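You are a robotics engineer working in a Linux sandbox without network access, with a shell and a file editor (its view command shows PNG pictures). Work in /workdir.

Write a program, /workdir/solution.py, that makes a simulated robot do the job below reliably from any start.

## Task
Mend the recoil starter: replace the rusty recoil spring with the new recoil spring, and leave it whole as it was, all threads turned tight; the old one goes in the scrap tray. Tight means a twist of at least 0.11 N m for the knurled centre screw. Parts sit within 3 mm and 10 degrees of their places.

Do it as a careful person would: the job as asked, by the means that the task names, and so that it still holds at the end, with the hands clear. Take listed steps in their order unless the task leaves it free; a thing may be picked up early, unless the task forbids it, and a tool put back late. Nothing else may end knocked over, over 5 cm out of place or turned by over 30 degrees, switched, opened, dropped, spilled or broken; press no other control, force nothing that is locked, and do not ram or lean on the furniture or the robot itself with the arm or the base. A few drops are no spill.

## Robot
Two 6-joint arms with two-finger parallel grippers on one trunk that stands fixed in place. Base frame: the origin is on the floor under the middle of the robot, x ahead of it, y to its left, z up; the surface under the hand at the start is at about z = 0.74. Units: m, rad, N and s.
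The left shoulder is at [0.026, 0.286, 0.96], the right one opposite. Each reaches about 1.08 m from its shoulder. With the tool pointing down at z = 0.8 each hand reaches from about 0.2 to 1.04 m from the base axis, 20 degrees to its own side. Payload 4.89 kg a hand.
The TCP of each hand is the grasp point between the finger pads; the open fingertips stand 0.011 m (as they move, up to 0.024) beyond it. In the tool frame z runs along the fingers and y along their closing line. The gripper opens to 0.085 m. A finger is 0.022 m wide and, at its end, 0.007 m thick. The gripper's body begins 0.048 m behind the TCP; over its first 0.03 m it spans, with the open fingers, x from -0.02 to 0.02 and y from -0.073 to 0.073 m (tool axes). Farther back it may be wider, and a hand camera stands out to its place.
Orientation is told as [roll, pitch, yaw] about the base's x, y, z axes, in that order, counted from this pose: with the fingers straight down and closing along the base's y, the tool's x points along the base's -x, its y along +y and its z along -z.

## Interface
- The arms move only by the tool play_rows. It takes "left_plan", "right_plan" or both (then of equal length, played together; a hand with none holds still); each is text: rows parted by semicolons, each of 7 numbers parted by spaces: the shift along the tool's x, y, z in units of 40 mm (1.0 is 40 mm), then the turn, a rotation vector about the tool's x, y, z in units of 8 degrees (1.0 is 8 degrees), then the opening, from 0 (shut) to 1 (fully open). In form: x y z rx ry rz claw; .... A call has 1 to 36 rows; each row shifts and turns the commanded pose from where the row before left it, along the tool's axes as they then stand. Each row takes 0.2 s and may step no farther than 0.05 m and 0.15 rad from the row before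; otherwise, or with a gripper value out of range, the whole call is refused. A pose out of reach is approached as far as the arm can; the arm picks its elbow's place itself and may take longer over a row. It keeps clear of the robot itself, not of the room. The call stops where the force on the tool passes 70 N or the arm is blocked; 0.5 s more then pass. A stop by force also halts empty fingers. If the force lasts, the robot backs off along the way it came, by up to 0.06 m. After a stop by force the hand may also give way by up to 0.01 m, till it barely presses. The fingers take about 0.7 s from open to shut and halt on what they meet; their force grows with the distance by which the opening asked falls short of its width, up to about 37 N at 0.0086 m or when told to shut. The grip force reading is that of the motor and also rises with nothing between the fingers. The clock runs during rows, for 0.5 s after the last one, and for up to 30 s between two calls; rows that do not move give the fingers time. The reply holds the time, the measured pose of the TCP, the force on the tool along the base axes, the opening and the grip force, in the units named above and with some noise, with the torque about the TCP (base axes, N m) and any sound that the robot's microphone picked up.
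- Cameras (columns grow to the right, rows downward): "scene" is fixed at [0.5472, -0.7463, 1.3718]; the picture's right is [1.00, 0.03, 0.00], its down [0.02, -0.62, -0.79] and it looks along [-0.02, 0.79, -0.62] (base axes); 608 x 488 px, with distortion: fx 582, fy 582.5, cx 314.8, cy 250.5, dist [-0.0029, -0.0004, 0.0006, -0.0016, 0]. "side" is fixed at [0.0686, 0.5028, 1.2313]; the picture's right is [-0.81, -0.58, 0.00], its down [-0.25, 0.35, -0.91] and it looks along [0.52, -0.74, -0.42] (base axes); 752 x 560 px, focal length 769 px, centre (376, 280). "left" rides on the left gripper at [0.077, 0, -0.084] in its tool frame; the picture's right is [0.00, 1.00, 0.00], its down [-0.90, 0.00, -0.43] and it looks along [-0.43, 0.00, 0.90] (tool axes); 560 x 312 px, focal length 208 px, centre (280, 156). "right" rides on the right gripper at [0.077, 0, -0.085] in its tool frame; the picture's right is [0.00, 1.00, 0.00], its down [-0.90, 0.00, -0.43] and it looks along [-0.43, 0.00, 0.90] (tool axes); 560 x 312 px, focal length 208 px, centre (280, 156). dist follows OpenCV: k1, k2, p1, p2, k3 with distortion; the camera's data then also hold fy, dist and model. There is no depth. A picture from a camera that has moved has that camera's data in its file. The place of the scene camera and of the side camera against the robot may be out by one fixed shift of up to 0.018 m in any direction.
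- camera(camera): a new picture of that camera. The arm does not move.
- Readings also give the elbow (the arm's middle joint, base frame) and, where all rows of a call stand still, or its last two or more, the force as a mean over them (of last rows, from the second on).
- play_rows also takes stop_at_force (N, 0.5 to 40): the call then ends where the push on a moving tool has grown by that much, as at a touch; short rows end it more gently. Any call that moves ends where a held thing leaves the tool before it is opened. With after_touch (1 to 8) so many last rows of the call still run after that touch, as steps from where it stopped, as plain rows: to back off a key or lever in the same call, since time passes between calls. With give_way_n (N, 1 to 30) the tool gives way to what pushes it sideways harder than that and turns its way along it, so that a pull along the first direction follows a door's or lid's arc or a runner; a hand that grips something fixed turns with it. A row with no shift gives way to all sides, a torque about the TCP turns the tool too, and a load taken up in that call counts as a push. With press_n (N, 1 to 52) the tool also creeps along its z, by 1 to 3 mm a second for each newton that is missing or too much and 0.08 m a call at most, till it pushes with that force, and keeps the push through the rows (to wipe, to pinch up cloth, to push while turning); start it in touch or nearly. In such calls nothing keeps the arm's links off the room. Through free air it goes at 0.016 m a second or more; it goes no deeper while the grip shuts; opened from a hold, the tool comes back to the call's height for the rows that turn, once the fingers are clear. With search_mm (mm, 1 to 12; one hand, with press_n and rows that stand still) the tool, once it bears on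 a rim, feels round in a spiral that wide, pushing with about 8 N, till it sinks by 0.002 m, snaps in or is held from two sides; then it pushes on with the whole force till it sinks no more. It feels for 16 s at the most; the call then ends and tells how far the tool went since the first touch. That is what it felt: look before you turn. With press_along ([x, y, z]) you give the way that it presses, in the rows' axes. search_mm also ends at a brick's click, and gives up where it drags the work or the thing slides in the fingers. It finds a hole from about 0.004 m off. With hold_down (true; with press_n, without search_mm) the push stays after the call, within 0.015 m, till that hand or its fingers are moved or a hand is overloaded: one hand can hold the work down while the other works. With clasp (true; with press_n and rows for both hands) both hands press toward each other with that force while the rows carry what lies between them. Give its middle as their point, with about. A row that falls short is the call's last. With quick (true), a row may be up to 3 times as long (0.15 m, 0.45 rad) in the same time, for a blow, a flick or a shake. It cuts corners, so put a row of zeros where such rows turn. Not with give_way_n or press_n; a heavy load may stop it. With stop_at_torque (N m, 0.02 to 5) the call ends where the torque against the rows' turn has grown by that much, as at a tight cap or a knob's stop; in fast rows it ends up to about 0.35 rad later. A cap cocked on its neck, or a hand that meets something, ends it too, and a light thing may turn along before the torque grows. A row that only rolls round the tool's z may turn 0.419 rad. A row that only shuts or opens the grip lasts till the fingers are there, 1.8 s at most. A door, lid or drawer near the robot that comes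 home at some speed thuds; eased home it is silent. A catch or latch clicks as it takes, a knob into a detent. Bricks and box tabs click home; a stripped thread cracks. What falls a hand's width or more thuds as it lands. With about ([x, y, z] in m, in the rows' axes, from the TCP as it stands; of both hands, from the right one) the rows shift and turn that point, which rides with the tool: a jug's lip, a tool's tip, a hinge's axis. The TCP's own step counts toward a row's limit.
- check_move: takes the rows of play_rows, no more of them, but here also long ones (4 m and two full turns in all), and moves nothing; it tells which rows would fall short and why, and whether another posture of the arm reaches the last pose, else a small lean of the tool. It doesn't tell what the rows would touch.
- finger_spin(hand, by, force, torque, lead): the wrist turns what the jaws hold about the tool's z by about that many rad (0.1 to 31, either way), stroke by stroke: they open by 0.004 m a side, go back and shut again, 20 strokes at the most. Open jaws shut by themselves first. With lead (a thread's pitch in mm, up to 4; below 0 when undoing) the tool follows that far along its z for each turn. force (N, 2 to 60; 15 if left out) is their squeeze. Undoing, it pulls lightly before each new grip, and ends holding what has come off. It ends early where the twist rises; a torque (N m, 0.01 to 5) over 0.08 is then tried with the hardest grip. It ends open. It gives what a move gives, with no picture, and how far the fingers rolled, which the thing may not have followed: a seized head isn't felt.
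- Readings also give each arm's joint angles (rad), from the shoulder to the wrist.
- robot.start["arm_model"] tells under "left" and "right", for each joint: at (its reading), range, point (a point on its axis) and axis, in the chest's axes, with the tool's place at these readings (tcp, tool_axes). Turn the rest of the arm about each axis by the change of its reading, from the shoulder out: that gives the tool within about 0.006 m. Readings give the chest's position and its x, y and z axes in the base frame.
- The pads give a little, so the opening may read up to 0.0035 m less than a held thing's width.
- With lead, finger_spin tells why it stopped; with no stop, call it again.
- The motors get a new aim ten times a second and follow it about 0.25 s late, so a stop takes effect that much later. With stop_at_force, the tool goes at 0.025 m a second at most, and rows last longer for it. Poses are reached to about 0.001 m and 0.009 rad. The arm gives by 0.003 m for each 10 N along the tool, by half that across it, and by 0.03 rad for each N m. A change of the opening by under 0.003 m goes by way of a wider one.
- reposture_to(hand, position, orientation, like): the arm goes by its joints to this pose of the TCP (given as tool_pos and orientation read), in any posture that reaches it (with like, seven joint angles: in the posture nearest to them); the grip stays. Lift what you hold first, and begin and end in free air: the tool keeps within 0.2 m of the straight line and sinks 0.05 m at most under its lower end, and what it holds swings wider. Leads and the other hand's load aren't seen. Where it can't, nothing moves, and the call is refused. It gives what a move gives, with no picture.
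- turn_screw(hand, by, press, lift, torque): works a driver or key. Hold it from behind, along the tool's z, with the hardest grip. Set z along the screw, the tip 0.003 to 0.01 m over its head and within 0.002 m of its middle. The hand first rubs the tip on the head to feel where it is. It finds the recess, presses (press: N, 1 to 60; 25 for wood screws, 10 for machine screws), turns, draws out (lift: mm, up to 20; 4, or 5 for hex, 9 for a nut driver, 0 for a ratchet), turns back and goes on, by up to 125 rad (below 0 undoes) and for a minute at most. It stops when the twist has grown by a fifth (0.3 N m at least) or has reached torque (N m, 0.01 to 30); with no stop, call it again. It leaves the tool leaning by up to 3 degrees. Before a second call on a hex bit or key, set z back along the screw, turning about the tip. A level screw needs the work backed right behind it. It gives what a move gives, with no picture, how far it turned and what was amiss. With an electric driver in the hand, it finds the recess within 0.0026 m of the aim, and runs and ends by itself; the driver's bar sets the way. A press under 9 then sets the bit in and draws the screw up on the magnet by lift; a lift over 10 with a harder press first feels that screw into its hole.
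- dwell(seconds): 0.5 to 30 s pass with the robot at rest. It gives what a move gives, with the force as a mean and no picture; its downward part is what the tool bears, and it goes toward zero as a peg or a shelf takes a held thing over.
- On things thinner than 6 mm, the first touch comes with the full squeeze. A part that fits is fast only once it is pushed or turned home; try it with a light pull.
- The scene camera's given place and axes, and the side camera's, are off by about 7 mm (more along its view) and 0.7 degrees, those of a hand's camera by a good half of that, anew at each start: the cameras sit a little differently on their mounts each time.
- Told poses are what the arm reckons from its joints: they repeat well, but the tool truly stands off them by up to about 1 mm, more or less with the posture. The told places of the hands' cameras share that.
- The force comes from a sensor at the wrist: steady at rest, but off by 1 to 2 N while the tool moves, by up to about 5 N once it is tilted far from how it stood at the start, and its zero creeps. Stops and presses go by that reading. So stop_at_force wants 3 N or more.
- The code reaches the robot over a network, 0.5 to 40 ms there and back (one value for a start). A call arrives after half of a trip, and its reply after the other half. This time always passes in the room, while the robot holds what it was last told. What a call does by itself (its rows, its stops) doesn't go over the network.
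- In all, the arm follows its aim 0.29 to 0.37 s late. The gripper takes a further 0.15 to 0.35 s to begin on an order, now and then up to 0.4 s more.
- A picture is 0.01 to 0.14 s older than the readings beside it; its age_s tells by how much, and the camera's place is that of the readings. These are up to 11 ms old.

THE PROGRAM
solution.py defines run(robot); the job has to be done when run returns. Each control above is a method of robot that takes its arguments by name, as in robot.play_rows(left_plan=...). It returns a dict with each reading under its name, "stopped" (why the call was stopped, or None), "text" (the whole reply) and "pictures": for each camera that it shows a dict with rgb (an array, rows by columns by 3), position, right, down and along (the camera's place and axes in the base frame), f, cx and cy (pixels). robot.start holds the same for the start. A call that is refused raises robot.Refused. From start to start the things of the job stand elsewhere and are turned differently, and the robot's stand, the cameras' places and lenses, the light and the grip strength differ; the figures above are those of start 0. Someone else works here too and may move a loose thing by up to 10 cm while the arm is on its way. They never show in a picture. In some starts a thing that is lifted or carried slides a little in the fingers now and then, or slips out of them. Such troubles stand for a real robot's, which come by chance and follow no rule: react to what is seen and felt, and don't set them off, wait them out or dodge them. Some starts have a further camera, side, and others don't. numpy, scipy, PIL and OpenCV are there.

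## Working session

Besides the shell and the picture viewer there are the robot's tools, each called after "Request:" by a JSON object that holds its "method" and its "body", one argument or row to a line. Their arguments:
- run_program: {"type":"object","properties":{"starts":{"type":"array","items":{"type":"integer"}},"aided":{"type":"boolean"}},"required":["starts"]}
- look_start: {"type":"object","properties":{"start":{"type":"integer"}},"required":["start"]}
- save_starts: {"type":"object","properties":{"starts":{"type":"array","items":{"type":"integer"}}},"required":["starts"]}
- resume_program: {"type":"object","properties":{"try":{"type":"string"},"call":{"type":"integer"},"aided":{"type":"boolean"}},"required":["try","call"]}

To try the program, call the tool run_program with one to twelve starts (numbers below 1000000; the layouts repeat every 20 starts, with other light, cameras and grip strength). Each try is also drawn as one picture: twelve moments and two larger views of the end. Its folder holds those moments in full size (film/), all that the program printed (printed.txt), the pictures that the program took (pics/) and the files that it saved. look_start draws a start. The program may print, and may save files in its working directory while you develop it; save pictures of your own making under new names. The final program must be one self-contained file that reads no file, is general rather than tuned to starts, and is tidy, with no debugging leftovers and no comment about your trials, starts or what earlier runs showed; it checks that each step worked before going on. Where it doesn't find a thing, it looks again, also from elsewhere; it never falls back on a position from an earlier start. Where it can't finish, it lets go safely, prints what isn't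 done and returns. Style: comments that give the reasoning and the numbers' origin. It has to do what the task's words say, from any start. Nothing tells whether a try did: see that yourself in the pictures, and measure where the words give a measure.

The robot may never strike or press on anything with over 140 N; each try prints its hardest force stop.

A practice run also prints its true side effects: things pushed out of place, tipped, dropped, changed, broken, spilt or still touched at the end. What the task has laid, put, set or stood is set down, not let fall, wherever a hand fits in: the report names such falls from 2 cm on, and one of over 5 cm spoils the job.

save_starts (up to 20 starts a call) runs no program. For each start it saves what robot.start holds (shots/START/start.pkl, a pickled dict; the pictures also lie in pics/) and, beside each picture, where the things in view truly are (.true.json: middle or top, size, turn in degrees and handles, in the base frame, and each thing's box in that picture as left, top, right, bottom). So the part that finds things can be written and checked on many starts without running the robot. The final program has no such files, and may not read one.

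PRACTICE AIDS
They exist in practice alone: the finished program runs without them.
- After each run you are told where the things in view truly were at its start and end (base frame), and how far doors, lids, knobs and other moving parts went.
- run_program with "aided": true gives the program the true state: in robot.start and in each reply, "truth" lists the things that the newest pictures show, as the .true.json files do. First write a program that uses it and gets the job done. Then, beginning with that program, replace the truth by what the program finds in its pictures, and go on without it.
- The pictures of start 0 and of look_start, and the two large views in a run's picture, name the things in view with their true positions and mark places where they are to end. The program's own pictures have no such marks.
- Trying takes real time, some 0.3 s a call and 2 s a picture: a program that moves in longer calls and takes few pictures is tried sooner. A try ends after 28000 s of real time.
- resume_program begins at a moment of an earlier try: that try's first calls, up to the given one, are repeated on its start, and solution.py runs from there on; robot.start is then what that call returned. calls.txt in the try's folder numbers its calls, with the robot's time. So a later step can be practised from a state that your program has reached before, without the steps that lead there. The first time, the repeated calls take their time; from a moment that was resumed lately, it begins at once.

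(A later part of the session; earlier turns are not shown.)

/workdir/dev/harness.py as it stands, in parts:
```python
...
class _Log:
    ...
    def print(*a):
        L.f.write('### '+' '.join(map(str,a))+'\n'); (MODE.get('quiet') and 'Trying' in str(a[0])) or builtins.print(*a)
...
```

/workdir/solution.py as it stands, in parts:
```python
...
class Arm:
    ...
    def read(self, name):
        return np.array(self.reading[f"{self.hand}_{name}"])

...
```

View /workdir/m.png

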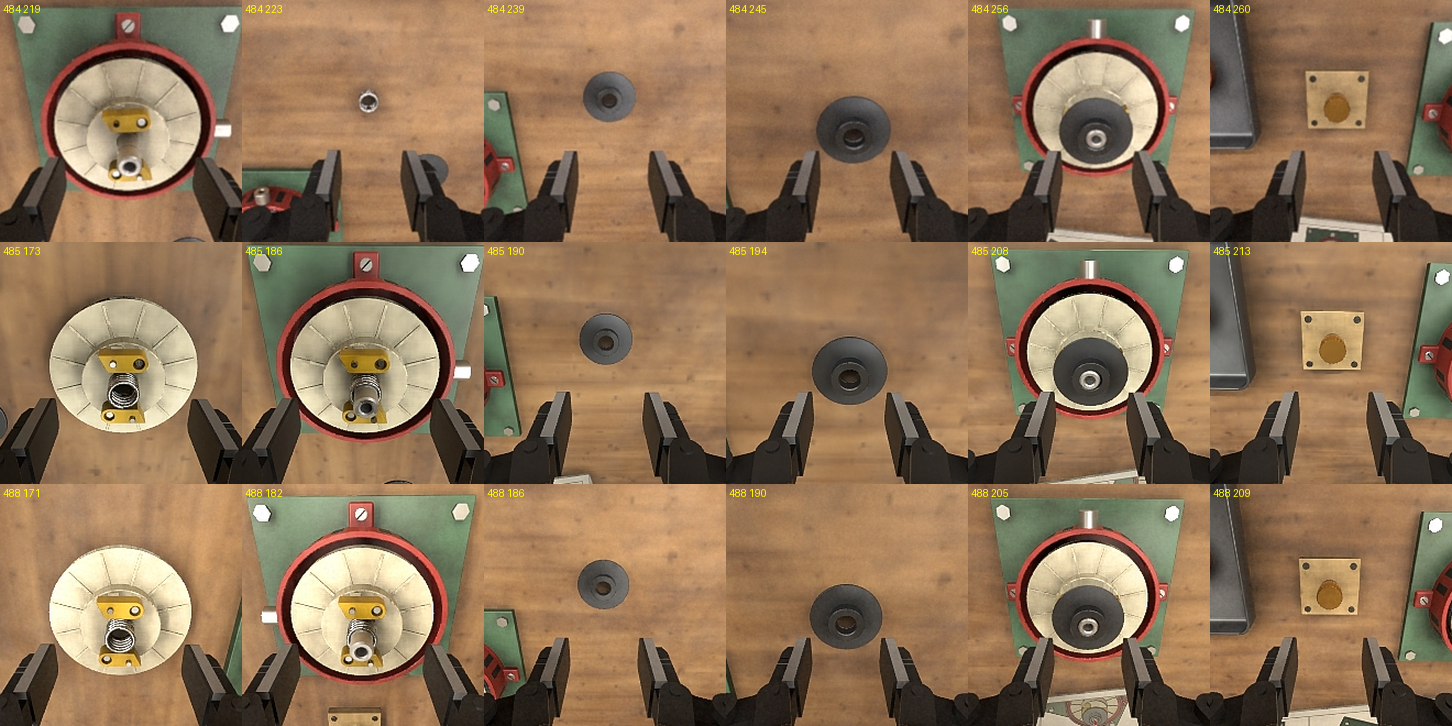

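View /workdir/runs/072_start483/film.png

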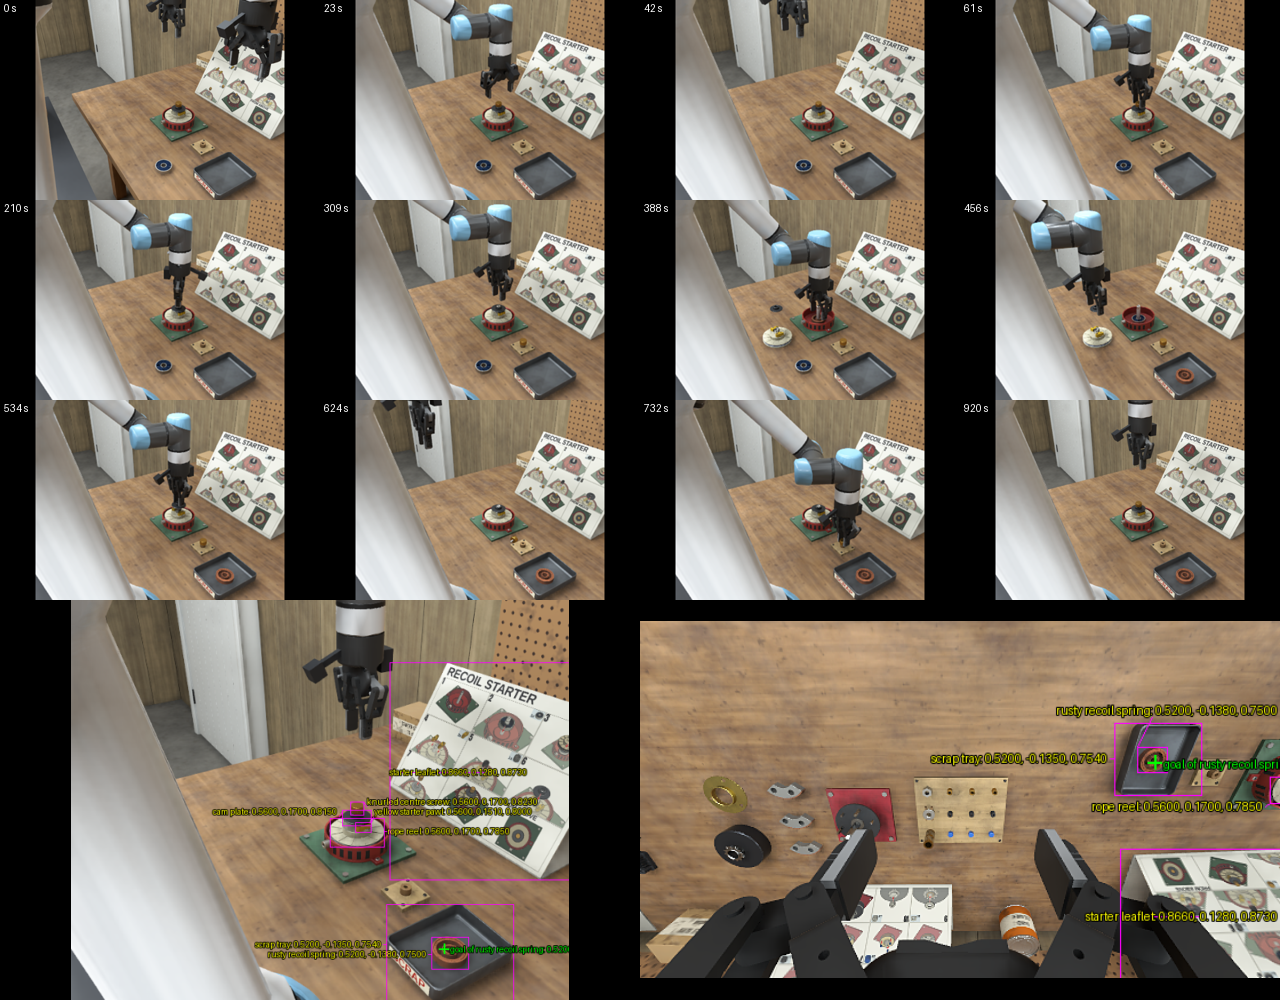

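```bash
cd /workdir && python3 - <<'E'
import ast,re
s=open('solution.py').read(); t=ast.parse(s)
names=[n.name for n in ast.walk(t) if isinstance(n,(ast.FunctionDef,ast.ClassDef))]+[x.id for n in t.body if isinstance(n,ast.Assign) for x in n.targets if isinstance(x,ast.Name)]
print('unused:',[n for n in names if len(re.findall(r'\b%s\b'%n,s))<2 and n!='run'])
print('imports:',[l for l in s.split('\n') if re.match(r'\s*(import|from) ',l)])
E
grep -n -i -E 'trial|earlier run|truth|debug|start [0-9]|TODO|open\(|imwrite' solution.py; grep -n 'print(' solution.py; grep -c 'left the tool\|not in the fingers' runs/07[12]_*/printed.txt | grep -v ':0'
```

```text
unused: []
imports: ['import math', 'from collections import namedtuple', 'import cv2', 'import numpy as np', 'from scipy.optimize import minimize']
1174:                print(f"Trying again: {setback}.")
1198:                print(f"Trying again: {setback}.")
1428:            print(f"The part in the fingers is set down where it is: {trouble}.")
1438:            print(f"Trying again: {setback}.")
1449:        print("The starter is mended, and the rusty spring is in the scrap tray.")
1451:        print(f"Stopped: {trouble}. Not done: {'; '.join(name for name, _ in steps)}.")
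1455:        print(f"The hand could not be taken clear: {trouble}.")
runs/071_start470/printed.txt:1
runs/071_start474/printed.txt:2
runs/071_start479/printed.txt:1
runs/072_start483/printed.txt:1
runs/072_start484/printed.txt:1
```

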